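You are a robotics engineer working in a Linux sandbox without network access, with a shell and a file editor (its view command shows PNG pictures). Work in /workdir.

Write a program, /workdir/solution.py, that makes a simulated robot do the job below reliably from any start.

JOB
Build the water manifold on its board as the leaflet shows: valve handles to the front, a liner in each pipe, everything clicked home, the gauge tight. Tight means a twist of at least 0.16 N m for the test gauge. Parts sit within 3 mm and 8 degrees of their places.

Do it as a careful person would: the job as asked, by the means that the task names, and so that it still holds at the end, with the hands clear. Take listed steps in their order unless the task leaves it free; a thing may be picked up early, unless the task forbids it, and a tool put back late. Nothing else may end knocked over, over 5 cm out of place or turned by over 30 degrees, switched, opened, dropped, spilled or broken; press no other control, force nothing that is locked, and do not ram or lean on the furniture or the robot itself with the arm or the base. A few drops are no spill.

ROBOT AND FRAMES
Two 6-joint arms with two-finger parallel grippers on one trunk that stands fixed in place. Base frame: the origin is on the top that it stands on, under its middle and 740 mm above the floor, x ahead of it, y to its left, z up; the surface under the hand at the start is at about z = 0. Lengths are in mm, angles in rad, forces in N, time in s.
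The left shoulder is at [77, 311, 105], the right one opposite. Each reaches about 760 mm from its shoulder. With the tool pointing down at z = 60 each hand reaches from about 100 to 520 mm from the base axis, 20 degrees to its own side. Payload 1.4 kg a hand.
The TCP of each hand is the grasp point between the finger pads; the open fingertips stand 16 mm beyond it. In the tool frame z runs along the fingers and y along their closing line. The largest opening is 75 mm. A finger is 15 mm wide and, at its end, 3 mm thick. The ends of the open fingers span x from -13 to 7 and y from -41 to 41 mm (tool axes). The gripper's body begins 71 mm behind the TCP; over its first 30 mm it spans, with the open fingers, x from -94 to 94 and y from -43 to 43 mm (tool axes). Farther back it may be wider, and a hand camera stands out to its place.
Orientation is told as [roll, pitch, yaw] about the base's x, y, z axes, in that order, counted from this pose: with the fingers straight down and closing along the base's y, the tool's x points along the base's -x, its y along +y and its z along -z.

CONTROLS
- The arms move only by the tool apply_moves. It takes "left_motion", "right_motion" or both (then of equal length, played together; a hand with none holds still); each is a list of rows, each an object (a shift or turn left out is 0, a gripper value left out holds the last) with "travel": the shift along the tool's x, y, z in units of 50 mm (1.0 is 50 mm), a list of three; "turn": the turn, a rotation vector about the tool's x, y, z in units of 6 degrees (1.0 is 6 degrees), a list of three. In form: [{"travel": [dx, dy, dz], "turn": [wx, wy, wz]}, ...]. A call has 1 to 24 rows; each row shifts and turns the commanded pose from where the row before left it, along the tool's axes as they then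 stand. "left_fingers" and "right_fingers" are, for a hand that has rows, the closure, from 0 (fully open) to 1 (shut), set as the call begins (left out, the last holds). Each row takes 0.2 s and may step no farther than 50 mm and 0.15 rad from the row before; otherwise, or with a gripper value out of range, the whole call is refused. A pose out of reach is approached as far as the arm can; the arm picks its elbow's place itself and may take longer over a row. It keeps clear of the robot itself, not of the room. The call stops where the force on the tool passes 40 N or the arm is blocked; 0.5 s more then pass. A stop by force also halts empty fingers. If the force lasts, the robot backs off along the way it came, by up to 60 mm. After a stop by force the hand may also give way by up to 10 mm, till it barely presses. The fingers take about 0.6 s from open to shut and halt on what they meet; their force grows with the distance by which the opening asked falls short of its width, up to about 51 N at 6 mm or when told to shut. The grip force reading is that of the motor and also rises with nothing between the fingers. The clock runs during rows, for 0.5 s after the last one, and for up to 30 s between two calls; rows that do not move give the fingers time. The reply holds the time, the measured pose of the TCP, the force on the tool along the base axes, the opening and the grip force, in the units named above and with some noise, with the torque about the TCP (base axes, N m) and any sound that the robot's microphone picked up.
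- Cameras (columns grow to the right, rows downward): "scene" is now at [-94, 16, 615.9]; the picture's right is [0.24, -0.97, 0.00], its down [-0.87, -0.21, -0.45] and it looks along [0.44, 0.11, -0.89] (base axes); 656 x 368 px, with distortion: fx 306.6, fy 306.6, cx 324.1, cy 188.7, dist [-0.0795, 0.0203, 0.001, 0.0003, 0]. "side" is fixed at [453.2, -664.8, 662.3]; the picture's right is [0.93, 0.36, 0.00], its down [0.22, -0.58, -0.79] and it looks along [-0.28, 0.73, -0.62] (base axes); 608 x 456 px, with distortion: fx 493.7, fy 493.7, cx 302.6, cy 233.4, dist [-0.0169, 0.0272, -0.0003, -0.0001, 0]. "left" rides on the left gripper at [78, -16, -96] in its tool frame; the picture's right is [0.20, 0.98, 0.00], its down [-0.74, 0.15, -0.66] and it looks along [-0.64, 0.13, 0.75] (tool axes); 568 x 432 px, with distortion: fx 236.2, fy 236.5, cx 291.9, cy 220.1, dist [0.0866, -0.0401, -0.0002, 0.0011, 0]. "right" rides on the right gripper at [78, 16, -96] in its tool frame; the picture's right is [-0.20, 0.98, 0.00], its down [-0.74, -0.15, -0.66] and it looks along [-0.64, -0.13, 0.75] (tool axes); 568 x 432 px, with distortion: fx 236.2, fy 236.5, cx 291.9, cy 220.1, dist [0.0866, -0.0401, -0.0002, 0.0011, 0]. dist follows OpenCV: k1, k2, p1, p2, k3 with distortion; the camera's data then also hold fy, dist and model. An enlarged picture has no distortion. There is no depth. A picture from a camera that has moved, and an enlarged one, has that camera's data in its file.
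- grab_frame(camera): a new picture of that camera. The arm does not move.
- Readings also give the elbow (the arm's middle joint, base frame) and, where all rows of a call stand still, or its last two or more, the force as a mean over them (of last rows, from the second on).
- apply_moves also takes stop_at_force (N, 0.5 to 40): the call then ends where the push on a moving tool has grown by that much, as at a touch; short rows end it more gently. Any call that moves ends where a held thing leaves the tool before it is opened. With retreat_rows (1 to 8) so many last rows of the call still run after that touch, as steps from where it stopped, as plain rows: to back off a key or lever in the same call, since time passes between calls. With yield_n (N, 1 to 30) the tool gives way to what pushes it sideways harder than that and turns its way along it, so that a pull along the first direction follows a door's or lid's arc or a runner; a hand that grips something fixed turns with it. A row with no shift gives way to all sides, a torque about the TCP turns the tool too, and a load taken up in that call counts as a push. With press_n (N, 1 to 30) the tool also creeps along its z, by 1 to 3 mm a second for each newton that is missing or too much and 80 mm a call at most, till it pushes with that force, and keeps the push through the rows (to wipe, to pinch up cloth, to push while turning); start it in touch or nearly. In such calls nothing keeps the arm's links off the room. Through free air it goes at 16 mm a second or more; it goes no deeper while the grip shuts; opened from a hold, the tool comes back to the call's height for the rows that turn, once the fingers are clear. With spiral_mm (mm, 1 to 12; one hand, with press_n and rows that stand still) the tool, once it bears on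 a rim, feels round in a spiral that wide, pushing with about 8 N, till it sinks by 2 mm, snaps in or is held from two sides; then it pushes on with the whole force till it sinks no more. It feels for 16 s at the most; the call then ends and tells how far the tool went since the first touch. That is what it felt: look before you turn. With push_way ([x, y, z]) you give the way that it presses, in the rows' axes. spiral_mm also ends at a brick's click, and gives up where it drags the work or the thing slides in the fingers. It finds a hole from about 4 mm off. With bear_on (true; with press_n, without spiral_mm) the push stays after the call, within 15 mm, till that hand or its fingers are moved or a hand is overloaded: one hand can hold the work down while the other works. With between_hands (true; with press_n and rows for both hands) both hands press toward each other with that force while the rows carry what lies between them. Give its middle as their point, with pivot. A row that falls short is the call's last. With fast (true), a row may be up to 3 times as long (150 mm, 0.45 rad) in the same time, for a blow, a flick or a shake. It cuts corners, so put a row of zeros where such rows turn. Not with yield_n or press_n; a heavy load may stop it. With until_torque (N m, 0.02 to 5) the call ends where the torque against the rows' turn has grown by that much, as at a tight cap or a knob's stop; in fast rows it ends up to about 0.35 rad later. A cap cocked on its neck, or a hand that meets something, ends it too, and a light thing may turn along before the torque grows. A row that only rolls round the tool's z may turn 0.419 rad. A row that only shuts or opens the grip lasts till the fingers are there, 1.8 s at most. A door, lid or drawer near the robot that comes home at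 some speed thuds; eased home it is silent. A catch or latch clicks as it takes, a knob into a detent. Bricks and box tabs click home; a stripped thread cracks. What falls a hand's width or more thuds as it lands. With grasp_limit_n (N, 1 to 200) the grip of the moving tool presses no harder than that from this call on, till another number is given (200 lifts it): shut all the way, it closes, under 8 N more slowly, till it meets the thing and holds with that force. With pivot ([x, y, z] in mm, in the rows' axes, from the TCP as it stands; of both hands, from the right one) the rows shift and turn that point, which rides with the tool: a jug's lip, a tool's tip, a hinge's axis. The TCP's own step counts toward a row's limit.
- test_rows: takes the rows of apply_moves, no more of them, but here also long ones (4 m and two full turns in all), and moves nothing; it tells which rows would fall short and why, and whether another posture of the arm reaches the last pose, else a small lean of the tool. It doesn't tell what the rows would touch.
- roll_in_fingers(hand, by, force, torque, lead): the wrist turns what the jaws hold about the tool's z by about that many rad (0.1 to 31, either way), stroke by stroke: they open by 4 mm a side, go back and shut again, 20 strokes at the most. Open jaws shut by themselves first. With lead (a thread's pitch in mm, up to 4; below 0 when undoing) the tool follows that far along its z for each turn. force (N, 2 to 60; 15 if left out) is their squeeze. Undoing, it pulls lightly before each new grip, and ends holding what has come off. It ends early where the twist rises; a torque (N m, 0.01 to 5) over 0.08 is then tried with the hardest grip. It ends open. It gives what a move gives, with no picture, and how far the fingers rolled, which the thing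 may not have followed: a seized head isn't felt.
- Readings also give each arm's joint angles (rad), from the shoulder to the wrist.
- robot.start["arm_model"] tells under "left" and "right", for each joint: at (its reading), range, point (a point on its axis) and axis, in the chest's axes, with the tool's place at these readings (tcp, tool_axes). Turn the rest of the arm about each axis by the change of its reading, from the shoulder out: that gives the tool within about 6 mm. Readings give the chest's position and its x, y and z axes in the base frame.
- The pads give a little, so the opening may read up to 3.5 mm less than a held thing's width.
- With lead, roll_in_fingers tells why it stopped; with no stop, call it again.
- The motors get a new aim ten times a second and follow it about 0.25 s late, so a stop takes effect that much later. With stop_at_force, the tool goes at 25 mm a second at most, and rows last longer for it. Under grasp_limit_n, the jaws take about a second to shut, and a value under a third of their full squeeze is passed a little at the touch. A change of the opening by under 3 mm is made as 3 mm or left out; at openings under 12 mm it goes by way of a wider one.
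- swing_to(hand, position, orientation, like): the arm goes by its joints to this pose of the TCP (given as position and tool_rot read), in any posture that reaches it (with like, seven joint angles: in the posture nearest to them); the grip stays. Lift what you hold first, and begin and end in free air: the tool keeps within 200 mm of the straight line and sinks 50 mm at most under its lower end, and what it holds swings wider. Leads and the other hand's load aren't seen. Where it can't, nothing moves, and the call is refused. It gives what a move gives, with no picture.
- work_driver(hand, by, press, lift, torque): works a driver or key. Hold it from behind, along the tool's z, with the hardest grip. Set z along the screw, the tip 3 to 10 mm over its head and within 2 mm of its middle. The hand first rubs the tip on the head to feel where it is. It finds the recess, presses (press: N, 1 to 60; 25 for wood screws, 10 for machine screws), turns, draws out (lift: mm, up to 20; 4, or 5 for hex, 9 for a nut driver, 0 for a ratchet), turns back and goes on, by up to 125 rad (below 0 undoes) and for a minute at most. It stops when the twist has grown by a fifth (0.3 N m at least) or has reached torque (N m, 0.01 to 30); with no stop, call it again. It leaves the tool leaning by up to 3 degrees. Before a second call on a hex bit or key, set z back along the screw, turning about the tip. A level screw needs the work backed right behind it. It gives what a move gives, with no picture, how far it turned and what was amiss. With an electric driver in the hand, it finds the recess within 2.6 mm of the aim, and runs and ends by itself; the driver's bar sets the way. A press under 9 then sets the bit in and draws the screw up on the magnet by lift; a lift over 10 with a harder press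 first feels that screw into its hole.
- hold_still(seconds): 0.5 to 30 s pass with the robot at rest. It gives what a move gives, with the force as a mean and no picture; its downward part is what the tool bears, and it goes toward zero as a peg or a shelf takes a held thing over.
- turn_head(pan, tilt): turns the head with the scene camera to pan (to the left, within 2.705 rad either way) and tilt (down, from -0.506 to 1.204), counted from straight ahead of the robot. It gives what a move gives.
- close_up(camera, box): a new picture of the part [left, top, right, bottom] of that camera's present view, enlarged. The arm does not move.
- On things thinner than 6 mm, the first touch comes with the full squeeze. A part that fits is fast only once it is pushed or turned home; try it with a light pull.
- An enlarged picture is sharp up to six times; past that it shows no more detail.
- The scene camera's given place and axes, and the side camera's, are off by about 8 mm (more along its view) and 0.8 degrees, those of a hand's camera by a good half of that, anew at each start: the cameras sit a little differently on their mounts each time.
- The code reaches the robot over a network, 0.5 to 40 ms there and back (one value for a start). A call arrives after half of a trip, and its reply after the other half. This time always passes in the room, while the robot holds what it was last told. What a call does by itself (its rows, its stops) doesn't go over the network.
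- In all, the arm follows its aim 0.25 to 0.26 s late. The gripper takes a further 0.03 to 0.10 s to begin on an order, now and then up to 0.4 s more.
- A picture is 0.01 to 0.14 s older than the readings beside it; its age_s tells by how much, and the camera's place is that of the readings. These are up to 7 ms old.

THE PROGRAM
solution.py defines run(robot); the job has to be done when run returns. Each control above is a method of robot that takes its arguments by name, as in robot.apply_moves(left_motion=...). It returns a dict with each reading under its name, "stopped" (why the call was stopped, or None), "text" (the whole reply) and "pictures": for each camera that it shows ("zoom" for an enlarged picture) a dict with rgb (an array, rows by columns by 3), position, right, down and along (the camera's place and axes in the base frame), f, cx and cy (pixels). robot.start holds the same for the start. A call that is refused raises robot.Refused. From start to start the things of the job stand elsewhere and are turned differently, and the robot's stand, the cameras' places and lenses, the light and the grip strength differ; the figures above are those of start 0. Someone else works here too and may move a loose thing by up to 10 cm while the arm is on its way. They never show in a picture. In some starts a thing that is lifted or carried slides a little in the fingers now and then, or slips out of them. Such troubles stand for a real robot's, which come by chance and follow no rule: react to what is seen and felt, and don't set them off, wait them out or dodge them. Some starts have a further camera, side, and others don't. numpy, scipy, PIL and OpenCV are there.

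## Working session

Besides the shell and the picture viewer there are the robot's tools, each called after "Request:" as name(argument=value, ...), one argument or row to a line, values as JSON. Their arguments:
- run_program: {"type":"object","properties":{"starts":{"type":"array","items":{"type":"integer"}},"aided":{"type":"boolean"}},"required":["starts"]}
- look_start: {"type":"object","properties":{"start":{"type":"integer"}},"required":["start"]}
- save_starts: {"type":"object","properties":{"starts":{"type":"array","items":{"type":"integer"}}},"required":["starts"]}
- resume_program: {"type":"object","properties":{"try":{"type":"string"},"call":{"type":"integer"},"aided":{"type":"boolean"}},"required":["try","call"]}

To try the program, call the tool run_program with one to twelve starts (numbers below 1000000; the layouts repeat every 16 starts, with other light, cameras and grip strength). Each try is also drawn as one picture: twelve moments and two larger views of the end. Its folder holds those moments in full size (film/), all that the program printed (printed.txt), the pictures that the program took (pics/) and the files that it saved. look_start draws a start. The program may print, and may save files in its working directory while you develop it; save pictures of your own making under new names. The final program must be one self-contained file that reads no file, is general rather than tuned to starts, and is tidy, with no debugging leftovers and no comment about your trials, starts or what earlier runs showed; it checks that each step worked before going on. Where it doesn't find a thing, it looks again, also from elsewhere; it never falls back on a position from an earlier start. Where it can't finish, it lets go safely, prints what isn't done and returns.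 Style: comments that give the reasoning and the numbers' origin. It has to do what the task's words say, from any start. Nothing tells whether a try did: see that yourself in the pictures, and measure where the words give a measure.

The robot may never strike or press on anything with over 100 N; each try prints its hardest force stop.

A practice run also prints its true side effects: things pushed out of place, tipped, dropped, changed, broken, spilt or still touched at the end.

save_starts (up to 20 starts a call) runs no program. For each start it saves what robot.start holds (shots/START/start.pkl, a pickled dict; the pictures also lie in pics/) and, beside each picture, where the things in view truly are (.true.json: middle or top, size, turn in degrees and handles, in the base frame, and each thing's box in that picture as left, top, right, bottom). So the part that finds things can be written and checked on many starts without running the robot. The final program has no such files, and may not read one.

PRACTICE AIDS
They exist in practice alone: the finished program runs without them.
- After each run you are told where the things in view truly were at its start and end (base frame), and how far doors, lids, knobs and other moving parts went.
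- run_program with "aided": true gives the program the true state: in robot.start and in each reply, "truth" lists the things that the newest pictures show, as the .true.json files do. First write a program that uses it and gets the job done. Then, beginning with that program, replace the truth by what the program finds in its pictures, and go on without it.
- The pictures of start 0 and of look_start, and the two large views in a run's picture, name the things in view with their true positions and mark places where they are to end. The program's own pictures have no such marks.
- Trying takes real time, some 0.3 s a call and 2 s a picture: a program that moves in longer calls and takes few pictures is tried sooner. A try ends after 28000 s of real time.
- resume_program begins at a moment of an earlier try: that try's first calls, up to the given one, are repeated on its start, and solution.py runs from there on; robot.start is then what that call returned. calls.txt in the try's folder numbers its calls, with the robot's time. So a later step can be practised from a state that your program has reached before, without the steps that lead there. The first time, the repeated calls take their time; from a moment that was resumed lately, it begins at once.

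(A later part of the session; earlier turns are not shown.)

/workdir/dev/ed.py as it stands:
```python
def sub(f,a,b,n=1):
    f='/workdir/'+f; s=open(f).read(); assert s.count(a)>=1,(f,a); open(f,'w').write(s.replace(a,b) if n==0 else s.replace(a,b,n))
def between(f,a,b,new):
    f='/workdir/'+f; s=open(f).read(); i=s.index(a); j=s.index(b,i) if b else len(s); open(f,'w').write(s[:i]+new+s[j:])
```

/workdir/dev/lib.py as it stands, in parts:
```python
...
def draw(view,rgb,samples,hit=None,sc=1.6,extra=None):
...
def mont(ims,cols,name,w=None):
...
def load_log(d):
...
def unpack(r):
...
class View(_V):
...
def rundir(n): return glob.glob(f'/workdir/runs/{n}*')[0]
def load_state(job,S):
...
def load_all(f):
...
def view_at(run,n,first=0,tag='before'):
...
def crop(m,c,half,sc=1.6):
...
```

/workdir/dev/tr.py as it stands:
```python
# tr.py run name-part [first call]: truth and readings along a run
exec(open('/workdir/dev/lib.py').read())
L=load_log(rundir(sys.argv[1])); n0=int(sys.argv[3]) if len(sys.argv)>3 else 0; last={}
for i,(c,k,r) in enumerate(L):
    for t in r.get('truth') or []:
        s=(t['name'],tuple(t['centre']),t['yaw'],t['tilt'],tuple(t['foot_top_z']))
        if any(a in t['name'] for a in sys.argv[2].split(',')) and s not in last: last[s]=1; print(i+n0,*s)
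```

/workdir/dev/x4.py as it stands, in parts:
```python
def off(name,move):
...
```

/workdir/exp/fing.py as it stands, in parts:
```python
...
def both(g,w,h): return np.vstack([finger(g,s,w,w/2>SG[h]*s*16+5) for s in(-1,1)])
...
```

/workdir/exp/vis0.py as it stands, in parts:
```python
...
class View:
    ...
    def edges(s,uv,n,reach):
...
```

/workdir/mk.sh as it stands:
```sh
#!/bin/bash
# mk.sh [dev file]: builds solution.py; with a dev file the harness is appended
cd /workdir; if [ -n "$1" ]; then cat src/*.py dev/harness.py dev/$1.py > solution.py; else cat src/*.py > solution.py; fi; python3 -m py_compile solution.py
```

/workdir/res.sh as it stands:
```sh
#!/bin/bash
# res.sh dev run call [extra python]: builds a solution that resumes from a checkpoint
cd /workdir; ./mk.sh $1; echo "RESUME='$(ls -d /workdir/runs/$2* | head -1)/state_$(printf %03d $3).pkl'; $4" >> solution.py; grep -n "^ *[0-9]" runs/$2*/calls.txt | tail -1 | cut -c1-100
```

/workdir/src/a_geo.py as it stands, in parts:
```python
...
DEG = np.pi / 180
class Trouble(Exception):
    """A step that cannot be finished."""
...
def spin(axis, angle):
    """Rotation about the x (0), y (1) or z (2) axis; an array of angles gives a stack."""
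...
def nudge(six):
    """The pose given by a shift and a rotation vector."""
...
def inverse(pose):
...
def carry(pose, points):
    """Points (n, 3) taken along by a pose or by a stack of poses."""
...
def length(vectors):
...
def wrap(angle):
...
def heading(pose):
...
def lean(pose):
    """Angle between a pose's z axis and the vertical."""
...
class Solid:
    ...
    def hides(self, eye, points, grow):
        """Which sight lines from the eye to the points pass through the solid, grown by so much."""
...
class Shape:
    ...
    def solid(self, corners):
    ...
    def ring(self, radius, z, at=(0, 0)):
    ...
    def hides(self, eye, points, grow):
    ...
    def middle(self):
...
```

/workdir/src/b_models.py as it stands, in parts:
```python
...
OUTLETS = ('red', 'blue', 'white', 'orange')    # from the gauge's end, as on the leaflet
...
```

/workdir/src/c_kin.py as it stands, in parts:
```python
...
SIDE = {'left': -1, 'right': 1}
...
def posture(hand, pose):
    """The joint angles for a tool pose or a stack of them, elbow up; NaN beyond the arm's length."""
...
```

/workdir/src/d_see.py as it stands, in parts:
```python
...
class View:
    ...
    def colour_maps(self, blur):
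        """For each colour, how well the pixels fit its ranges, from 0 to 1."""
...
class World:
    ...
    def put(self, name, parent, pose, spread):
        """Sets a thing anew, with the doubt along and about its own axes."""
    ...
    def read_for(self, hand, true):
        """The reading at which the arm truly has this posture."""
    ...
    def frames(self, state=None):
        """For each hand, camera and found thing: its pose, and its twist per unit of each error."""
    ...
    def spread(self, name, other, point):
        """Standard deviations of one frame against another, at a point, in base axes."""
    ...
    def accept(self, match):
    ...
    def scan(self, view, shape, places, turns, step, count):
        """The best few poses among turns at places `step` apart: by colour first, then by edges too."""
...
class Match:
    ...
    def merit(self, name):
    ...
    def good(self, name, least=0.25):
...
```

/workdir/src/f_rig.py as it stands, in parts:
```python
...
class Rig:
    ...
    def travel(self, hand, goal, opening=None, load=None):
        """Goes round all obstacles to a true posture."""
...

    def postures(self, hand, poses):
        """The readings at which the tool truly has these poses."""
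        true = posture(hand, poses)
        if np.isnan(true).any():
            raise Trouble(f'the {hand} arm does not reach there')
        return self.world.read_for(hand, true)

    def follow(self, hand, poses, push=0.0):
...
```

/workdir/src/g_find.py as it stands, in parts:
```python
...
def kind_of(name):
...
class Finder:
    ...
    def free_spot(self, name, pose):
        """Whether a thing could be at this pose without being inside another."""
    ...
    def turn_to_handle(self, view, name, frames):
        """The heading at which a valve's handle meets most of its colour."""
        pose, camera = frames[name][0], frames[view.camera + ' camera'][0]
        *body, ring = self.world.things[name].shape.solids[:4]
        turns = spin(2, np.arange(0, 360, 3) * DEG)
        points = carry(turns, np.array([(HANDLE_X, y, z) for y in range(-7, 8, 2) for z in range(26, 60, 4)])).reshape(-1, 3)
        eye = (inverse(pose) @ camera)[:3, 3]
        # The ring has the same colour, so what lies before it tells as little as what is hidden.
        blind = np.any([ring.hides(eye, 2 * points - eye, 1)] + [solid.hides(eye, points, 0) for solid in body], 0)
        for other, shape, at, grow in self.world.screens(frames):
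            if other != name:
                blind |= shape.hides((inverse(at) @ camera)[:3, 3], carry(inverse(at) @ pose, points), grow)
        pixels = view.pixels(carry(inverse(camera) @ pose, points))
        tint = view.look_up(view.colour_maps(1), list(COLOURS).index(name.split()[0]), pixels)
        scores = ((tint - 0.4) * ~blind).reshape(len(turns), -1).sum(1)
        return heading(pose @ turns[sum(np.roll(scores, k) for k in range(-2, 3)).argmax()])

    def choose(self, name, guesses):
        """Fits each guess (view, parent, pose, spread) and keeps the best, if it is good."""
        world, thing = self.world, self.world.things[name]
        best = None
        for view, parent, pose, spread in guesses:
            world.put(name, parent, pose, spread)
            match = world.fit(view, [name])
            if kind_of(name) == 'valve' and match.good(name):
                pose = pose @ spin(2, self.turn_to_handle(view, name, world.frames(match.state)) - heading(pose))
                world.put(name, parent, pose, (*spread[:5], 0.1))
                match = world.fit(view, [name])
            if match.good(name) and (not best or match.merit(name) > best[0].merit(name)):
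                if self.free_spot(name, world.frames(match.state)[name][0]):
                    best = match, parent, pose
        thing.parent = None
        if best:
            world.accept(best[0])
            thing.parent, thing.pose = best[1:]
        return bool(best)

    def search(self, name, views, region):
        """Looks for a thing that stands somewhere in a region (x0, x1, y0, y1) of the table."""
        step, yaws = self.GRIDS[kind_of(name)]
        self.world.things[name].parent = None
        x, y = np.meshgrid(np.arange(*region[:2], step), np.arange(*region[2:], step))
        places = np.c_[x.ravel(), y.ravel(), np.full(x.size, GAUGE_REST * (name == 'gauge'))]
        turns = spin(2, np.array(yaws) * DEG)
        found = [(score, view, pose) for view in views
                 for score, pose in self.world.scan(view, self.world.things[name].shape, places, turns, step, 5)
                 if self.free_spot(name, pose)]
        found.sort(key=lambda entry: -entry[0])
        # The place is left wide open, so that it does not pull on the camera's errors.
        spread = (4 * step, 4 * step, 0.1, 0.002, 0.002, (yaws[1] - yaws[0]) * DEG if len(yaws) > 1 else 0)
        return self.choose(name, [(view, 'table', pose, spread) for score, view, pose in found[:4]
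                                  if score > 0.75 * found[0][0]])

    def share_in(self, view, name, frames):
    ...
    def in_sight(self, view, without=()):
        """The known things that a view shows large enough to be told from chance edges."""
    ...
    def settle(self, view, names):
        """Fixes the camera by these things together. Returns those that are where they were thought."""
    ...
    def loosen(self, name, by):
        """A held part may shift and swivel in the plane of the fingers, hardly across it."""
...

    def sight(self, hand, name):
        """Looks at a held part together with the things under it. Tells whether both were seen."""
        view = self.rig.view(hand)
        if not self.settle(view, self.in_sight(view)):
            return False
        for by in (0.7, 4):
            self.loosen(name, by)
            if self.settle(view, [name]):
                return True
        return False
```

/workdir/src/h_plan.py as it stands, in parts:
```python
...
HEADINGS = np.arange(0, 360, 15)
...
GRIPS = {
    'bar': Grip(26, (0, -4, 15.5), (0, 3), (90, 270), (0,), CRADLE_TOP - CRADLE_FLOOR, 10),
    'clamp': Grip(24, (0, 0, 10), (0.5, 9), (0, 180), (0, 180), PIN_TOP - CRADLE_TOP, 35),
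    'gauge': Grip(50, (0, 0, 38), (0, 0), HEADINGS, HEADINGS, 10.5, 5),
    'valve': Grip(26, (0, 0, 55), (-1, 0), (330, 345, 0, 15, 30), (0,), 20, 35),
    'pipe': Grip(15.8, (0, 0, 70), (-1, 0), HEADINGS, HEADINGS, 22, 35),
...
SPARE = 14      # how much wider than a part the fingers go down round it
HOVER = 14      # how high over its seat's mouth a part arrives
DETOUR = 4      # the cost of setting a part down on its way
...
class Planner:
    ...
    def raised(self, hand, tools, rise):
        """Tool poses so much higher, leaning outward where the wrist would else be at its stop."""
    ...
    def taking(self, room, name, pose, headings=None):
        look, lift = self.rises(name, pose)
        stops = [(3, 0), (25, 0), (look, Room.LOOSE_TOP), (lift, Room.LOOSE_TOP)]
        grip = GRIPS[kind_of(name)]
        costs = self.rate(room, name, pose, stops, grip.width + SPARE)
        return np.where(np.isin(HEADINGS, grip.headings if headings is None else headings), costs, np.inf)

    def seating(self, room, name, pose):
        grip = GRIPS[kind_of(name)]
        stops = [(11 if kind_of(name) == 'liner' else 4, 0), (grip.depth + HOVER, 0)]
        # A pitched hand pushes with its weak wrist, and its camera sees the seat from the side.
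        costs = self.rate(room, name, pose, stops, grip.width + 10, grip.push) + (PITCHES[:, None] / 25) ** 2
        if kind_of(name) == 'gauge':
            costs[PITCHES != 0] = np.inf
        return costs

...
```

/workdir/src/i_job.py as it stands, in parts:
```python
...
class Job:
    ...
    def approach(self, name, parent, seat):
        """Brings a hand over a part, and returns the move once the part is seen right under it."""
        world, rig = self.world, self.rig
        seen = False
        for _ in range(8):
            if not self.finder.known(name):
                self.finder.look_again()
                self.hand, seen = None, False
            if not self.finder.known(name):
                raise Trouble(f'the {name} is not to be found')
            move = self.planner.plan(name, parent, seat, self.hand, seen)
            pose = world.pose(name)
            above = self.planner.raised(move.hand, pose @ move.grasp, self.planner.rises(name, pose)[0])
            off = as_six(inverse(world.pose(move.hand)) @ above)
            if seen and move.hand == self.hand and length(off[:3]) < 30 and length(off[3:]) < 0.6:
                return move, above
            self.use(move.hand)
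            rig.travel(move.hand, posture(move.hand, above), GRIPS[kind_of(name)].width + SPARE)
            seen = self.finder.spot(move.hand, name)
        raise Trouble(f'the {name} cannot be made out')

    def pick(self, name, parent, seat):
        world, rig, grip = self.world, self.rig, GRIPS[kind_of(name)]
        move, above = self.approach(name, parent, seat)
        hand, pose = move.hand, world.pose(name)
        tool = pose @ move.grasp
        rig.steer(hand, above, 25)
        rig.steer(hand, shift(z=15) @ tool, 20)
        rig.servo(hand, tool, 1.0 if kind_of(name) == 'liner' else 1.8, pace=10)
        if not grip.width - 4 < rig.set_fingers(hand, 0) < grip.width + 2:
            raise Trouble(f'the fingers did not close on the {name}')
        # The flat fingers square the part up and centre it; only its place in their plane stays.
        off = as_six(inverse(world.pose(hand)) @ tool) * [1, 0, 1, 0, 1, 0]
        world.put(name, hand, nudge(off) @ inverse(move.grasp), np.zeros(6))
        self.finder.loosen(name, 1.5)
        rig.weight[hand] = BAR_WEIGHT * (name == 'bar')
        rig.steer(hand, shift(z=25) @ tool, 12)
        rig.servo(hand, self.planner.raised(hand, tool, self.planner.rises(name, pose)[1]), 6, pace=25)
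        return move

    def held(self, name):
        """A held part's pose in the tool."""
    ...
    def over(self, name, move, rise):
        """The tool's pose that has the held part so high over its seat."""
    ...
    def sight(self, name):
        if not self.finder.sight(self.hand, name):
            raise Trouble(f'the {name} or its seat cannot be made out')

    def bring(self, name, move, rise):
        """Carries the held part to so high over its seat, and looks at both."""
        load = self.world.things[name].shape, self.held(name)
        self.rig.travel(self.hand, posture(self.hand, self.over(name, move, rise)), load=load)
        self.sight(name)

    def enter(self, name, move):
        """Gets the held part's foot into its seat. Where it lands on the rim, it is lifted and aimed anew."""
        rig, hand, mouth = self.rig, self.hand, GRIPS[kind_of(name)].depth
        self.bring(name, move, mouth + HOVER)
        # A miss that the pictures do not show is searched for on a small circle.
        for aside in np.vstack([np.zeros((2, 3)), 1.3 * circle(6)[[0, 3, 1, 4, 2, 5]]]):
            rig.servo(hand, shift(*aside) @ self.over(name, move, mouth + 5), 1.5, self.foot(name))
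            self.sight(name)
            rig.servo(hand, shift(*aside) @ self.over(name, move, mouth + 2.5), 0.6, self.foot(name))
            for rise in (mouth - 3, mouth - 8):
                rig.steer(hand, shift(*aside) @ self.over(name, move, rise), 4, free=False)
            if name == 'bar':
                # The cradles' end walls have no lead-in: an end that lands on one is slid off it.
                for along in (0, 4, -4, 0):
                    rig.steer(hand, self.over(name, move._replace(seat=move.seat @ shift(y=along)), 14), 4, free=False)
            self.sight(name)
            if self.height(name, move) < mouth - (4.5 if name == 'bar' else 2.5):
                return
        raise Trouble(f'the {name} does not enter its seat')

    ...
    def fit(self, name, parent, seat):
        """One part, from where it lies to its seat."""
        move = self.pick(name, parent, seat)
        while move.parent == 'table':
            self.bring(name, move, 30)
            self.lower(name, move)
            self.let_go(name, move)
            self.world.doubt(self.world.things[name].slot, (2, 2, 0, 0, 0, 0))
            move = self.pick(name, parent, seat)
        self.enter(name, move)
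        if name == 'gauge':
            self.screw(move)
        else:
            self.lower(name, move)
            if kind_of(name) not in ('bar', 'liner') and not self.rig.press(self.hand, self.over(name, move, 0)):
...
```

```bash
cd /workdir; export OMP_NUM_THREADS=1; cat > dev/t16.py <<'E'
exec(open('/workdir/dev/lib.py').read())
TR=dict(red=-26,blue=20,white=9,orange=-24)
for HANDLE_X in (-21.7,-22.7):
  out=[]
  for run in ('016','017','018'):
    d=rundir(run); L=load_log(d); seen={}
    for v in load_all(d+'/views.pkl'):
        if v[0]=='after': seen[v[1]]=v
    class R: start=dict(unpack(L[0][2]),pictures={})
    hx=HANDLE_X; HANDLE_X=-21.7; job=Job(R); w=job.world; HANDLE_X=hx
    for n,(tag,_,cam,S) in seen.items():
        load_state(job,S); r=unpack(L[S['i']][2]); v=View(cam,r['pictures'].get('zoom') or r['pictures'][cam],job.rig.table_colour[cam]); fr=w.frames()
        for c in OUTLETS:
            nm=c+' valve'
            if w.things[nm].parent=='table' and job.finder.share_in(v,nm,fr)>.9:
                e=fr[cam+' camera'][0][:3,3]-fr[nm][0][:3,3]; az=wrap(np.arctan2(e[1],e[0])-np.pi-TR[c]*DEG)/DEG
                out.append('%s%d d%d az%d:%d/%d'%(c[0],n,length(e),az,wrap(job.finder.turn_to_handle(v,nm,fr)-TR[c]*DEG)/DEG,wrap(heading(fr[nm][0])-TR[c]*DEG)/DEG))
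  print(HANDLE_X,' | '.join(out[::2]+out[-2:]))
E
python3 dev/t16.py
```

```text
-21.7 r65 d234 az72:-4/22 | r67 d228 az73:-1/22 | r71 d216 az73:-1/22 | r65 d234 az71:-1/22 | r68 d227 az73:-1/22 | r72 d217 az73:-1/22 | r83 d239 az72:-1/22 | r124 d244 az68:-1/22 | r134 d227 az68:-1/22 | b190 d388 az97:-133/-133 | o190 d313 az139:10/16 | w200 d422 az65:-5/0 | w202 d417 az65:-5/0 | w208 d411 az65:-14/0 | w220 d426 az65:-2/0 | w236 d456 az68:-6/0 | o220 d341 az120:18/15 | w236 d456 az68:-6/0
-22.7 r65 d234 az72:-4/22 | r67 d228 az73:-1/22 | r71 d216 az73:-1/22 | r65 d234 az71:-4/22 | r68 d227 az73:-1/22 | r72 d217 az73:-1/22 | r83 d239 az72:-1/22 | r124 d244 az68:-4/22 | r134 d227 az68:-1/22 | b190 d388 az97:-133/-133 | o190 d313 az139:4/16 | w200 d422 az65:-2/0 | w202 d417 az65:0/0 | w208 d411 az65:0/0 | w220 d426 az65:-2/0 | w236 d456 az68:-6/0 | o220 d341 az120:12/15 | w236 d456 az68:-6/0
```

```bash
cd /workdir; export OMP_NUM_THREADS=1; python3 - <<'E'
exec(open('/workdir/dev/ed.py').read())
sub('src/g_find.py',"""        points = carry(turns, np.array([(HANDLE_X, y, z) for y in range(-7, 8, 2) for z in range(26, 60, 4)])).reshape(-1, 3)
""","""        # Points toward the outer face; the inner one mirrors the brass.
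        handle = np.array([(HANDLE_X - 1, y, z) for y in range(-7, 8, 2) for z in range(26, 60, 4)])
        points = carry(turns, handle).reshape(-1, 3)
""")
sub('src/g_find.py',"(*spread[:5], 0.1))","(*spread[:5], 0.06))")
sub('src/h_plan.py',"""        return np.where(np.isin(HEADINGS, grip.headings if headings is None else headings), costs, np.inf)""",
"""        if kind_of(name) == 'valve':    # its turn shows best with the handle toward the camera
            costs += 0.6 * np.sin(HEADINGS * DEG) ** 2
        return np.where(np.isin(HEADINGS, grip.headings if headings is None else headings), costs, np.inf)""")
sub('src/i_job.py',"length(off[3:]) < 0.6:","length(off[3:]) < 0.45:")
sub('src/i_job.py',"""        world.put(name, hand, nudge(off) @ inverse(move.grasp), np.zeros(6))
""","""        world.put(name, hand, nudge(off) @ inverse(move.grasp), (0, 0, 0, 0, 0, 0.12 * (kind_of(name) == 'valve')))
""")
E
python3 dev/t15.py | cut -c1-60; ./res.sh x4 017 220 "LAST=20"
```

```text
['blue valve', 'white valve'] -113 -116 {'blue valve': np.fl
['blue valve'] 60 62 {'blue valve': np.float64(0.87203791469
['blue valve'] 23 17 {'blue valve': np.float64(0.87439613526
17.462298727043112
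220:220 345.6 s grab_frame
```

Request:
resume_program(
  try="017_start0",
  call=220,
  aided=true,
)

```text
start 0: the program ran to its end; ended at 420 s after 60 calls; force stops 0; side effects: pm valve white is still touched; picture: runs/019_start0/film.png
truly, at the start (base frame, mm): brass manifold bar middle [364.0, 159.0, 26.0], turned -93.0 degrees; pipe liner middle [285.0, -127.0, 18.0], turned -90.0 degrees; pipe liner middle [285.0, -169.0, 18.0], turned -90.0 degrees; pipe liner middle [285.0, -211.0, 18.0], turned -90.0 degrees; pipe liner middle [285.0, -253.0, 18.0], turned -90.0 degrees; saddle clamp middle [401.0, 497.0, 9.0], turned -92.0 degrees; saddle clamp middle [385.0, 432.0, 9.0], turned -81.0 degrees; test gauge middle [390.0, 565.0, 31.0], turned -90.0 degrees; red ball valve middle [264.0, 380.0, 33.0], turned -116.0 degrees; blue ball valve middle [109.0, 454.0, 33.0], turned -70.0 degrees; white ball valve middle [277.0, 471.0, 33.0], turned -81.0 degrees; orange ball valve middle [161.0, 371.0, 33.0], turned -114.0 degrees; red pipe length middle [360.0, -169.0, 48.0], turned -90.0 degrees; blue pipe length middle [360.0, -253.0, 48.0], turned -90.0 degrees; white pipe length middle [360.0, -127.0, 48.0], turned -90.0 degrees; orange pipe length middle [360.0, -211.0, 48.0], turned -90.0 degrees
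truly, at the end (base frame, mm): brass manifold bar middle [255.0, 145.0, 56.0], turned -90.0 degrees; pipe liner middle [285.0, -127.0, 18.0], turned -90.0 degrees; pipe liner middle [285.0, -169.0, 18.0], turned -90.0 degrees; pipe liner middle [285.0, -211.0, 18.0], turned -90.0 degrees; pipe liner middle [285.0, -253.0, 18.0], turned -90.0 degrees; saddle clamp middle [255.0, 308.0, 65.0], turned -90.0 degrees; saddle clamp middle [255.0, -18.0, 65.0], turned -90.0 degrees; test gauge middle [255.0, 257.0, 81.0], turned -166.0 degrees; red ball valve middle [249.0, 197.0, 94.0], turned -91.0 degrees; blue ball valve middle [249.0, 141.0, 94.0], turned -89.0 degrees; white ball valve middle [279.0, 78.0, 100.0], turned -78.0 degrees; orange ball valve middle [161.0, 371.0, 33.0], turned -114.0 degrees; red pipe length middle [360.0, -169.0, 48.0], turned -90.0 degrees; blue pipe length middle [360.0, -253.0, 48.0], turned -90.0 degrees; white pipe length middle [360.0, -127.0, 48.0], turned -90.0 degrees; orange pipe length middle [360.0, -211.0, 48.0], turned -90.0 degrees
```

```bash
cd /workdir; cat runs/019_start0/out.txt | cut -c1-220 | grep -v "push \[" ; ls runs/019_start0/*.jpg
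```

```text
220  346 plan blue valve left 0.25 pitch 10 bar true@0 [109.0, 454.0, 33.0] yaw -70.0 tilt 0 z [0.0, 66.0] est [123.  453.7  33. ]
222  350    fit left strain 2.6 blue valve 100/73/39; white valve 100/84/87; orange valve 57/65/45
222  350    fit left strain 2.5 white valve 100/85/75; orange valve 64/61/52
222  350    fit left strain 0.6 blue valve 96/81/45
222  350    fit left strain 0.9 blue valve 100/82/47
222  350 plan blue valve left 1.35 pitch 0 bar true@222 [109.0, 454.0, 33.0] yaw -70.0 tilt 0 z [0.0, 66.0] est [114.2 446.4  33. ]
224  354    fit left strain 2.2 board 19/70/50; blue valve 100/93/82; white valve 47/49/23; orange valve 100/72/73
224  354    fit left strain 3.1 board 19/70/50; blue valve 100/92/82; orange valve 100/79/75
224  354    fit left strain 0.2 blue valve 100/84/42
224  354    fit left strain 0.3 blue valve 100/81/58
224  354    fit left strain 0.8 blue valve 100/92/82
224  354 plan blue valve left 0.61 pitch 0 bar true@224 [109.0, 454.0, 33.0] yaw -70.0 tilt 0 z [0.0, 66.0] est [115.3 446.7  33. ]
231  363 picked blue valve width 25.5
231  363 == checkpoint blue valve picked
234  370    fit left strain 2.9 board 63/92/96; bar 62/76/81; pipe rack 33/90/89; liner rack 17/56/83; gauge 100/90/95; first clamp 60/79/90; second clamp 100/91/90; red valve 100/82/84; white valve 10/87/54; white pipe 
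234  370    fit left strain 2.4 blue valve 71/86/87
234  370 sight off [  3.    5.9  38.9  16.5 -51.4 -30.3] true@234 [248.0, 146.0, 135.0] yaw -91.0 tilt 2 z [101.0, 168.0] est [255.2 139.4 133. ]
236  371    fit left strain 2.5 board 64/89/95; bar 57/80/79; pipe rack 31/96/87; liner rack 16/45/83; gauge 100/82/96; first clamp 53/69/94; second clamp 100/91/95; red valve 100/86/82; white valve 7/88/66
236  371    fit left strain 1.4 blue valve 71/89/91
236  371 sight off [-1.9  1.1 25.6  6.7  3.7 -4.1] true@236 [246.0, 142.0, 121.0] yaw -89.0 tilt 2 z [87.0, 155.0] est [252.1 134.8 120.1]
244  377    fit left strain 1.5 board 62/90/98; bar 57/80/81; pipe rack 28/91/87; liner rack 10/52/75; gauge 93/88/96; first clamp 48/72/94; second clamp 100/89/94; red valve 100/91/82
244  377    fit left strain 0.6 blue valve 70/92/90
244  377 sight off [ 2.  -0.4 13.3 -2.6 -4.9  1.6] true@244 [249.0, 141.0, 109.0] yaw -89.0 tilt 1 z [75.0, 142.0] est [255.6 133.6 107.7]
245  379 lowered off [  1.7  -1.2  11.7  -9.  -11.6  -0.4]
250  384 >> apply_moves heard: snap
251  385 pressed True
256  389    fit left strain 2.5 board 63/92/98; bar 57/77/77; pipe rack 37/90/89; liner rack 28/71/90; gauge 100/77/96; first clamp 59/77/95; second clamp 100/91/87; red valve 100/88/85; blue valve 100/86/80; white valve
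256  389 DONE blue valve off [ 0.4 -0.1 -0.5  1.9 13.4 17.3] true@256 [249.0, 141.0, 94.0] yaw -89.0 tilt 1 z [61.0, 128.0] est [254.6 133.6  94. ]
256  389 == checkpoint blue valve done
256  389 plan white valve left 0.51 pitch 0 bar true@256 [277.0, 471.0, 33.0] yaw -81.0 tilt 0 z [0.0, 66.0] est [283.4 463.7  33. ]
258  393    fit left strain 1.7 board 11/69/50; white valve 100/90/79
258  393    fit left strain 0.4 white valve 100/90/79
258  393    fit left strain 0.4 white valve 100/90/79
258  393 plan white valve left 0.51 pitch 0 bar true@258 [277.0, 471.0, 33.0] yaw -81.0 tilt 0 z [0.0, 66.0] est [283.4 463.   33. ]
264  401 picked white valve width 25.2
264  401 == checkpoint white valve picked
266  406    fit left strain 2.3 board 55/91/97; bar 56/73/72; pipe rack 49/93/93; liner rack 44/88/81; gauge 79/91/96; first clamp 20/64/87; second clamp 100/91/92; red valve 100/80/85; red pipe 18/93/46; blue valve 100/
266  406    fit left strain 3.5 white valve 79/51/60
266  406 sight off [  14.1    4.5   36.6    1.7 -143.9   34.4] true@266 [261.0, 89.0, 114.0] yaw -88.0 tilt 3 z [80.0, 148.0] est [263.   82.2 129.9]
272  410    fit left strain 1.9 board 62/91/98; bar 42/80/82; pipe rack 54/96/95; liner rack 55/88/75; gauge 83/91/96; first clamp 47/71/94; second clamp 100/86/89; red valve 100/76/86; red pipe 30/95/58; blue valve 100/
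272  410    fit left strain 2.7 white valve 77/28/32
272  410    fit left strain 3.3 white valve 79/57/47
272  410 sight off [  -7.9   -0.1   25.1  -19.2 -129.6  -19.5] true@272 [245.0, 87.0, 114.0] yaw -84.0 tilt 24 z [76.0, 152.0] est [241.5  78.8 118.5]
280  420    fit left strain 2.2 board 61/93/97; bar 37/73/78; pipe rack 49/93/93; liner rack 48/85/93; gauge 49/92/96; first clamp 5/40/50; second clamp 100/80/67; red valve 97/74/72; red pipe 10/89/36; blue valve 100/84
280  420    fit left strain 4.6 white valve 60/53/24
280  420    fit left strain 2.3 white valve 83/53/34
280  420 Traceback (most recent call last):
  File "solution.py", line 1982, in run
    for st in todo: _NAME[0]=st[0]; after(job,st[0],job.fit(*st))
                                                    ~~~~~~~^^^^^
  File "solution.py", line 1851, in fit
    self.enter(name, move)
    ~~~~~~~~~~^^^^^^^^^^^^
  File "solution.py", line 1771, in enter
    self.sight(name)
    ~~~~~~~~~~^^^^^^
  File "solution.py", line 1952, in g
    r=f(s,*a,**k); after(r,*a); return r
  File "solution.py", line 1748, in sight
    raise Trouble(f'the {name} or its seat cannot be made out')
<run_path>.Trouble: the white valve or its seat cannot be made out

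runs/019_start0/fit_222.jpg
runs/019_start0/fit_224.jpg
runs/019_start0/fit_234.jpg
runs/019_start0/fit_236.jpg
runs/019_start0/fit_244.jpg
runs/019_start0/fit_256.jpg
runs/019_start0/fit_258.jpg
runs/019_start0/fit_266.jpg
runs/019_start0/fit_272.jpg
runs/019_start0/fit_280.jpg
```

```bash
cd /workdir; python3 dev/show.py 019 3 234:0.3,0.1,0.8,0.75 266:0.3,0.1,0.8,0.75 272:0.3,0.1,0.8,0.75; python3 dev/tr.py 019 "white ball" 220; python3 - <<'E'
exec(open('/workdir/dev/lib.py').read())
L=load_log(rundir('019'))
for i in range(38,48):
    c,k,r=L[i]
    if 'left_position' in r: print(i+220,c,len(k.get('left_motion',[])),r['t'],r['left_position'],r['left_gripper_width'],r['left_gripper_force'],r['left_force'])
E
```

```text
220 white ball valve (277.0, 471.0, 33.0) -81.0 0 (0.0, 66.0)
262 white ball valve (277.0, 472.0, 33.0) -81.0 0 (0.0, 66.0)
263 white ball valve (278.0, 470.0, 37.0) -80.0 2 (4.0, 71.0)
264 white ball valve (280.0, 471.0, 92.0) -80.0 2 (58.0, 125.0)
265 white ball valve (261.0, 89.0, 114.0) -88.0 3 (80.0, 148.0)
267 white ball valve (260.0, 88.0, 114.0) -89.0 2 (80.0, 148.0)
268 white ball valve (260.0, 88.0, 114.0) -90.0 2 (80.0, 148.0)
269 white ball valve (258.0, 87.0, 114.0) -90.0 1 (81.0, 148.0)
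270 white ball valve (258.0, 87.0, 114.0) -90.0 2 (80.0, 148.0)
271 white ball valve (247.0, 87.0, 114.0) -85.0 20 (76.0, 152.0)
272 white ball valve (245.0, 87.0, 114.0) -84.0 24 (76.0, 152.0)
273 white ball valve (275.0, 73.0, 85.0) -78.0 36 (45.0, 124.0)
274 white ball valve (288.0, 74.0, 100.0) -79.0 40 (60.0, 139.0)
275 white ball valve (287.0, 72.0, 106.0) -79.0 40 (67.0, 146.0)
276 white ball valve (287.0, 72.0, 107.0) -79.0 41 (68.0, 147.0)
277 white ball valve (288.0, 71.0, 108.0) -79.0 41 (68.0, 147.0)
278 white ball valve (284.0, 74.0, 104.0) -79.0 40 (65.0, 144.0)
279 white ball valve (279.0, 78.0, 100.0) -78.0 39 (61.0, 140.0)
259 apply_moves 1 394.8 [278.9, 486.0, 98.7] 38.4 0.2 [-1.0, -0.8, -1.0]
260 apply_moves 3 395.9 [282.4, 486.6, 74.6] 38.4 0.1 [-3.8, -2.6, -1.0]
261 apply_moves 3 397.1 [279.8, 485.1, 56.4] 38.4 0.1 [-1.5, 0.4, 1.9]
262 apply_moves 1 398.1 [279.3, 485.2, 56.2] 25.3 50.6 [-0.5, 0.0, 0.6]
263 apply_moves 4 399.4 [277.6, 482.8, 80.9] 25.2 51.1 [-0.5, -0.2, -1.9]
264 apply_moves 4 400.8 [279.0, 483.3, 135.5] 25.2 50.7 [-2.0, -1.3, -4.7]
265 apply_moves 22 405.8 [258.4, 75.7, 158.5] 25.2 50.8 [0.4, 0.7, 1.5]
267 apply_moves 3 407.4 [260.6, 75.3, 156.3] 25.2 51.4 [0.1, 1.9, 4.3]
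```

View /workdir/view/m.png

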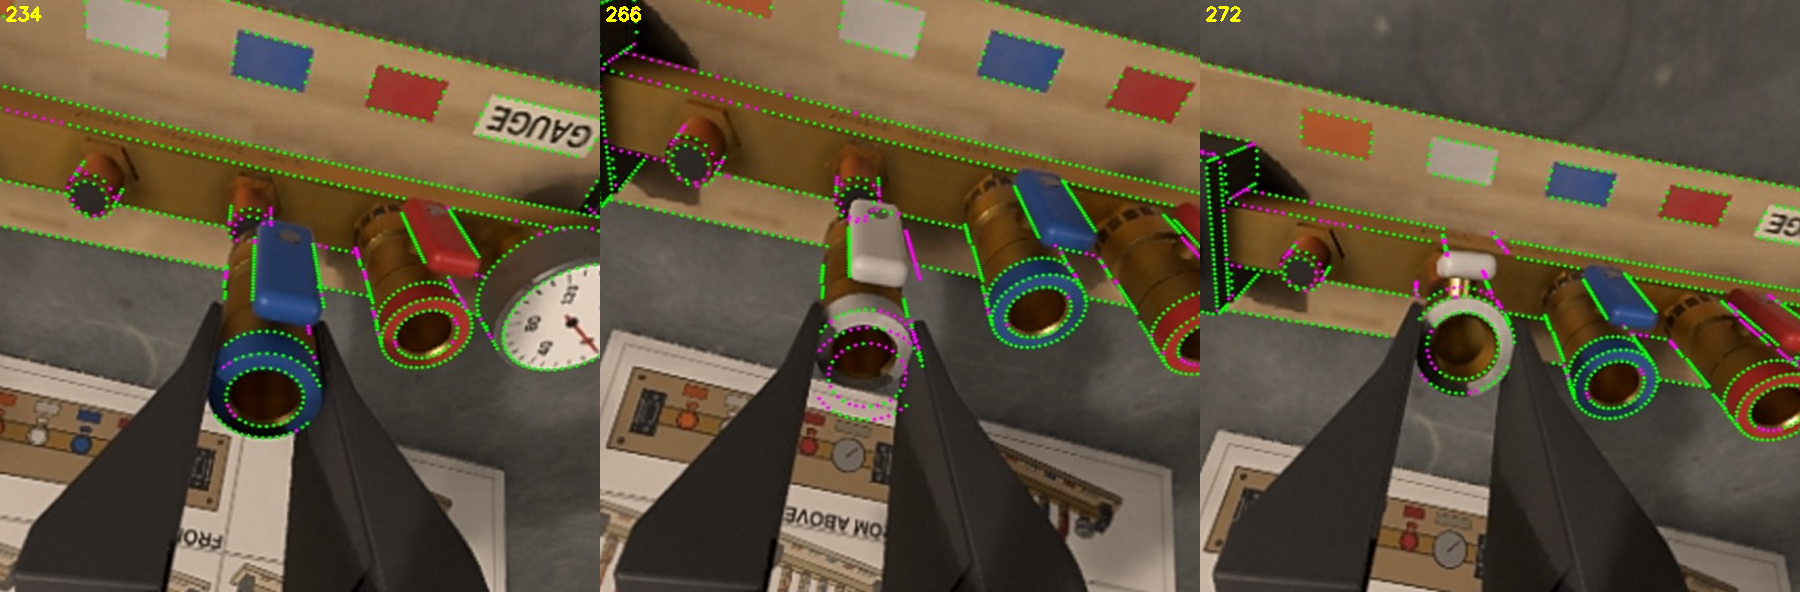

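```bash
cd /workdir; export OMP_NUM_THREADS=1
python3 - <<'E'
exec(open('/workdir/dev/ed.py').read())
sub('src/g_find.py','''        """The heading at which a valve's handle meets most of its colour."""''','''        """The turn about a valve's axis after which its handle meets most of its colour."""''')
sub('src/g_find.py',"return heading(pose @ turns[sum(np.roll(scores, k) for k in range(-2, 3)).argmax()])","return turns[sum(np.roll(scores, k) for k in range(-2, 3)).argmax()]")
between('src/g_find.py',"    def choose(self, name, guesses):","    def search(self",'''    def try_pose(self, name, view, parent, pose, spread):
        self.world.put(name, parent, pose, spread)
        if parent in SIDE:
            self.loosen(name, 2)
        return self.world.fit(view, [name])

    def choose(self, name, guesses):
        """Fits each guess (view, parent, pose, spread) and keeps the best, if it is good."""
        world, thing = self.world, self.world.things[name]
        best = None
        for view, parent, pose, spread in guesses:
            match = self.try_pose(name, view, parent, pose, spread)
            if kind_of(name) == 'valve' and match.good(name):
                turn = self.turn_to_handle(view, name, world.frames(match.state))
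                pose = pose @ spin(2, match.state[thing.slot][5]) @ turn
                match = self.try_pose(name, view, parent, pose, (*spread[:5], 0.06))
            if match.good(name) and (not best or match.merit(name) > best[0].merit(name)):
                if self.free_spot(name, world.frames(match.state)[name][0]):
                    best = match, parent, pose
        thing.parent = None
        if best:
            world.accept(best[0])
            thing.parent, thing.pose = best[1:]
        return bool(best)

''')
between('src/g_find.py',"    def sight(self, hand, name):",None,'''    def held(self, view, name):
        """Finds a part in the fingers, where it may have slid and swivelled. Tells whether it was seen."""
        world, thing, hand = self.world, self.world.things[name], view.camera
        self.loosen(name, 0.7)
        match = world.fit(view, [name])
        if match.good(name) and match.edges[name] > 0.72 and match.colour[name] > 0.65 and match.strain < 3.5:
            world.accept(match)
            return True
        tool, point = world.pose(hand), np.array(GRIPS[kind_of(name)].point, float)
        was = inverse(tool) @ world.pose(name)
        x, z = np.meshgrid(np.arange(-24, 17, 2.0), np.arange(-12, 33, 2.0))
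        places = carry(tool, np.c_[x.ravel(), 0 * x.ravel() + carry(was, point[None])[0, 1], z.ravel()])
        turns = tool @ spin(1, np.arange(-48, 49, 4) * DEG) @ was
        turns[:, :3, 3] = -turns[:, :3, :3] @ point
        poses = [was] + [inverse(tool) @ pose for _, pose in world.scan(view, thing.shape, places, turns, 2, 3)]
        if self.choose(name, [(view, hand, pose, np.zeros(6)) for pose in poses]):
            return True
        world.put(name, hand, was, np.zeros(6))
        self.loosen(name, 2)
        return False

    def sight(self, hand, name):
        """Looks at a held part together with the things under it. Tells whether each was seen."""
        view = self.rig.view(hand)
        return bool(self.settle(view, self.in_sight(view))), self.held(view, name)
''')
sub('src/i_job.py',"if not self.finder.sight(self.hand, name):","if not all(self.finder.sight(self.hand, name)):")
sub('src/i_job.py',"""6, pace=25)
        return move""","""6, pace=25)
        self.finder.held(rig.view(hand), name)
        return move""")
sub('src/i_job.py','''        """Carries the held part to so high over its seat, and looks at both."""
        load = self.world.things[name].shape, self.held(name)
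        self.rig.travel(self.hand, posture(self.hand, self.over(name, move, rise)), load=load)
''','''        """Carries the held part over its seat, with room to spare should it slide, and looks at both."""
        load = self.world.things[name].shape, self.held(name)
        above = self.planner.raised(self.hand, self.over(name, move, rise), HOVER)
        self.rig.travel(self.hand, self.rig.reach(self.hand, above), load=load)
''')
sub('src/i_job.py',"self.bring(name, move, mouth + HOVER)","self.bring(name, move, mouth)")
sub('src/i_job.py',"self.bring(name, move, 30)","self.bring(name, move, 15)")
sub('src/h_plan.py',"HOVER = 14 ","HOVER = 28 ")
sub('src/h_plan.py',"(grip.depth + HOVER, 0)]","(grip.depth + 8, 0), (grip.depth + HOVER, 1)]")
sub('src/f_rig.py','''    def postures(self, hand, poses):
        """The readings at which the tool truly has these poses."""
        true = posture(hand, poses)
        if np.isnan(true).any():
            raise Trouble(f'the {hand} arm does not reach there')
        return self.world.read_for(hand, true)
''','''    def reach(self, hand, poses):
        true = posture(hand, poses)
        if np.isnan(true).any():
            raise Trouble(f'the {hand} arm does not reach there')
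        return true

    def postures(self, hand, poses):
        """The readings at which the tool truly has these poses."""
        return self.world.read_for(hand, self.reach(hand, poses))
''')
E
cat > dev/t15.py <<'E'
exec(open('/workdir/dev/lib.py').read())
ims=[]; name='white valve'
for n in (266,272,280):
    job,v=view_at('019',n); w=job.world; F=job.finder; F.settle(v,F.in_sight(v)); t=time.time()
    print(F.held(v,name),time.time()-t,carry(w.pose(name),w.things[name].shape.middle()[None]),lean(w.pose(name))/DEG,heading(w.pose(name))/DEG)
    m=w.fit(v,[name]); print(m.edges,m.colour); ims.append(crop(draw(v,v.raw,m.samples,m.hit,4,m.samples.spots),(305,185),65,4))
mont(ims,3,'/workdir/view/m.png')
E
python3 dev/t15.py
```

```text
True 0.8449420928955078 [[272.973  76.207 115.145]] 3.937419543097911 93.5798286794564
{'white valve': np.float64(0.49206349206349204)} {'white valve': np.float64(0.6386083643487159)}
True 0.5906014442443848 [[261.124  78.954 119.088]] 19.170478988519797 174.18794966516367
{'white valve': np.float64(0.801980198019802)} {'white valve': np.float64(0.7028670310974121)}
True 0.7032952308654785 [[292.105  72.368 108.959]] 38.57862221966474 -170.82476849992707
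{'white valve': np.float64(0.7338129496402878)} {'white valve': np.float64(0.7194069998604911)}
```

```bash
cd /workdir; export OMP_NUM_THREADS=1; cat > dev/t15.py <<'E'
exec(open('/workdir/dev/lib.py').read())
ims=[]; name='white valve'
job,v=view_at('019',266); w=job.world; F=job.finder; F.settle(v,F.in_sight(v)); t=time.time()
f0=World.fit
def f(s,view,names):
    m=f0(s,view,names); T=s.frames(m.state)[name][0]; print(carry(T,w.things[name].shape.middle()[None]).round(1),round(lean(T)/DEG),round(heading(T)/DEG),'%.2f %.2f %.2f'%(m.edges[name],m.colour[name],m.merit(name))); 
    ims.append(crop(draw(v,v.raw,m.samples,m.hit,3,m.samples.spots),(305,170),65,3)); return m
World.fit=f
F.held(v,name)
ims.append(crop(cv2.resize(np.dstack([np.uint8(255*v.colour_maps(1)[2])]*3),None,fx=3,fy=3),(305,170),65,3))
mont(ims,5,'/workdir/view/m.png',360)
E
python3 dev/t15.py
```

```text
[[263.   82.1 130. ]] 8 2 0.52 0.61 1.24
[[267.2  82.5 126.6]] 11 0 0.60 0.67 1.31
[[260.6  75.6 130.4]] 4 79 0.38 0.60 1.12
[[267.9  82.4 113.7]] 5 0 0.83 0.76 1.66
[[273.   76.2 115.1]] 4 94 0.51 0.62 1.28
[[265.7  82.2 115.4]] 4 0 0.79 0.75 1.60
[[266.6  75.8 118.5]] 2 94 0.48 0.56 1.20
[[269.1  82.3 108.8]] 2 -1 0.61 0.79 1.47
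[[273.1  76.7 110.3]] 1 95 0.28 0.61 1.02
```

View /workdir/view/m.png

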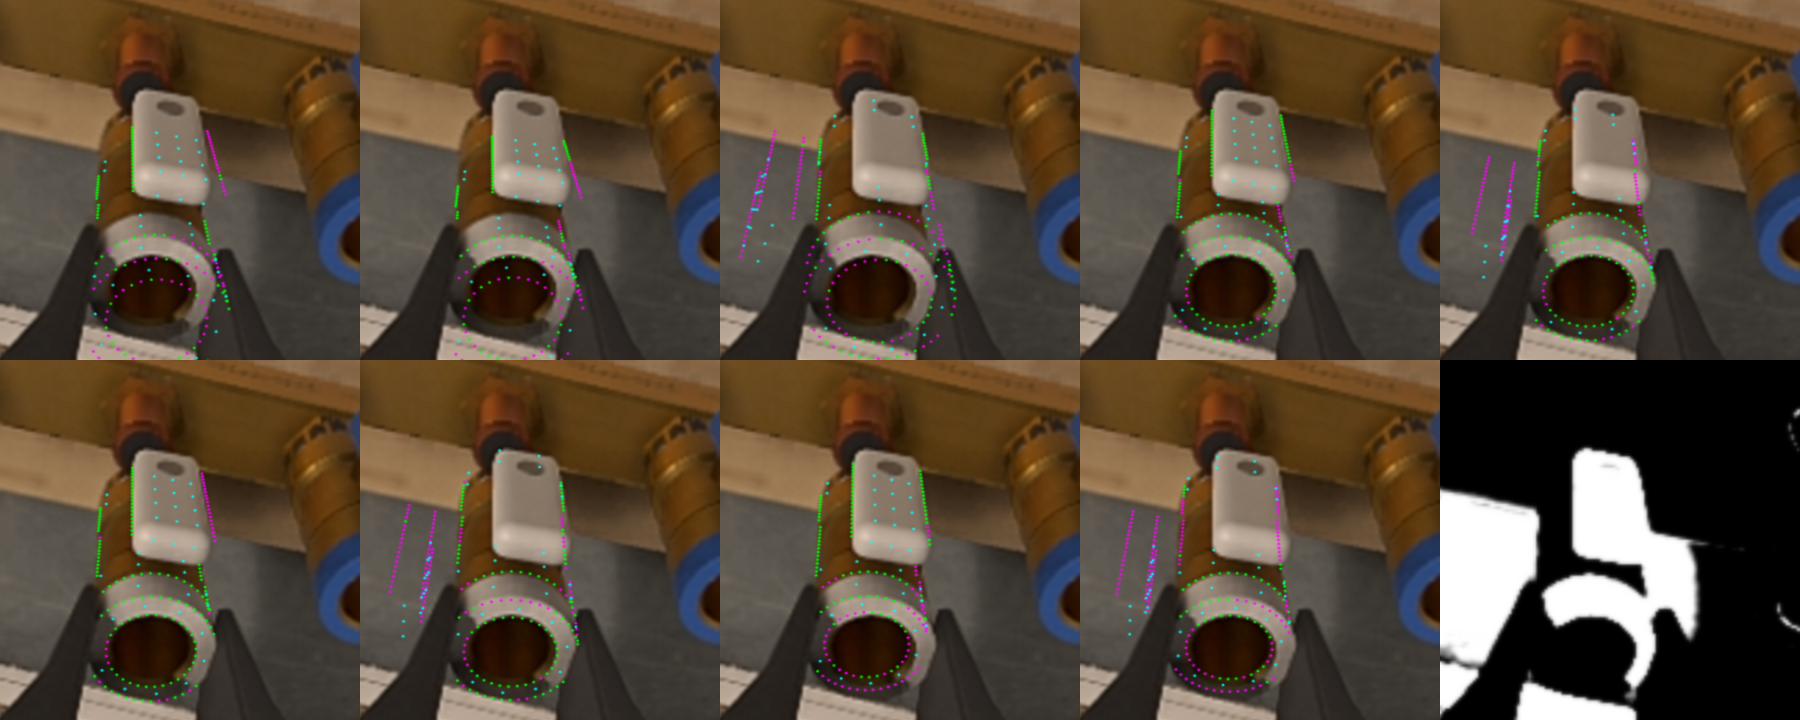

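```bash
cd /workdir; export OMP_NUM_THREADS=1; python3 - <<'E'
exec(open('/workdir/dev/ed.py').read())
sub('src/g_find.py',"if kind_of(name) == 'valve' and match.good(name):","if kind_of(name) == 'valve' and parent == 'table' and match.good(name):")
sub('src/g_find.py',"""        blind = np.any([ring.hides(eye, 2 * points - eye, 1)] + [solid.hides(eye, points, 0) for solid in body], 0)
""","""        beyond = 3 * points - 2 * eye
        blind = np.any([ring.hides(eye, beyond, 1)] + [solid.hides(eye, points, 0) for solid in body], 0)
""")
sub('src/g_find.py',"""                blind |= shape.hides((inverse(at) @ camera)[:3, 3], carry(inverse(at) @ pose, points), grow)
""","""                ends = beyond if other == 'leaflet' else points
                blind |= shape.hides((inverse(at) @ camera)[:3, 3], carry(inverse(at) @ pose, ends), grow)
""")
sub('src/g_find.py',"# The ring has the same colour, so what lies before it tells as little as what is hidden.","# The ring and the leaflet may have the same colour; what is before them tells nothing either.")
sub('src/g_find.py',"""        if parent in SIDE:
            self.loosen(name, 2)""","""        if parent in SIDE:
            self.loosen(name, 3)""")
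E
python3 dev/t15.py; ./res.sh x4 019 256 "LAST=20"
```

```text
[[263.   82.1 130. ]] 8 2 0.52 0.61 1.24
[[263.2  81.8 124.9]] 10 1 0.68 0.76 1.49
[[267.8  82.4 113.7]] 5 0 0.83 0.76 1.66
[[267.1  82.3 114.3]] 5 1 0.83 0.76 1.65
[[267.9  82.5 113.3]] 5 1 0.82 0.74 1.61
280:280 420.4 s grab_frame
```

Request:
resume_program(
  try="019_start0",
  call=256,
  aided=true,
)

```text
start 0: the program ran to its end; ended at 575 s after 154 calls; force stops 0; side effects: pm pipe white is still touched; picture: runs/020_start0/film.png
truly, at the start (base frame, mm): brass manifold bar middle [364.0, 159.0, 26.0], turned -93.0 degrees; pipe liner middle [285.0, -127.0, 18.0], turned -90.0 degrees; pipe liner middle [285.0, -169.0, 18.0], turned -90.0 degrees; pipe liner middle [285.0, -211.0, 18.0], turned -90.0 degrees; pipe liner middle [285.0, -253.0, 18.0], turned -90.0 degrees; saddle clamp middle [401.0, 497.0, 9.0], turned -92.0 degrees; saddle clamp middle [385.0, 432.0, 9.0], turned -81.0 degrees; test gauge middle [390.0, 565.0, 31.0], turned -90.0 degrees; red ball valve middle [264.0, 380.0, 33.0], turned -116.0 degrees; blue ball valve middle [109.0, 454.0, 33.0], turned -70.0 degrees; white ball valve middle [277.0, 471.0, 33.0], turned -81.0 degrees; orange ball valve middle [161.0, 371.0, 33.0], turned -114.0 degrees; red pipe length middle [360.0, -169.0, 48.0], turned -90.0 degrees; blue pipe length middle [360.0, -253.0, 48.0], turned -90.0 degrees; white pipe length middle [360.0, -127.0, 48.0], turned -90.0 degrees; orange pipe length middle [360.0, -211.0, 48.0], turned -90.0 degrees
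truly, at the end (base frame, mm): brass manifold bar middle [255.0, 145.0, 56.0], turned -90.0 degrees; pipe liner middle [285.0, -127.0, 18.0], turned -90.0 degrees; pipe liner middle [285.0, -169.0, 18.0], turned -90.0 degrees; pipe liner middle [285.0, -211.0, 18.0], turned -90.0 degrees; pipe liner middle [285.0, -253.0, 18.0], turned -90.0 degrees; saddle clamp middle [255.0, 308.0, 65.0], turned -90.0 degrees; saddle clamp middle [255.0, -18.0, 65.0], turned -90.0 degrees; test gauge middle [255.0, 257.0, 81.0], turned -166.0 degrees; red ball valve middle [249.0, 197.0, 94.0], turned -91.0 degrees; blue ball valve middle [249.0, 141.0, 94.0], turned -89.0 degrees; white ball valve middle [249.0, 85.0, 94.0], turned -91.0 degrees; orange ball valve middle [249.0, 29.0, 94.0], turned -89.0 degrees; red pipe length middle [254.0, 198.0, 148.0], turned -45.0 degrees; blue pipe length middle [255.0, 140.0, 148.0], turned -44.0 degrees; white pipe length middle [257.0, 84.0, 199.0], turned -60.0 degrees; orange pipe length middle [360.0, -211.0, 48.0], turned -90.0 degrees
```

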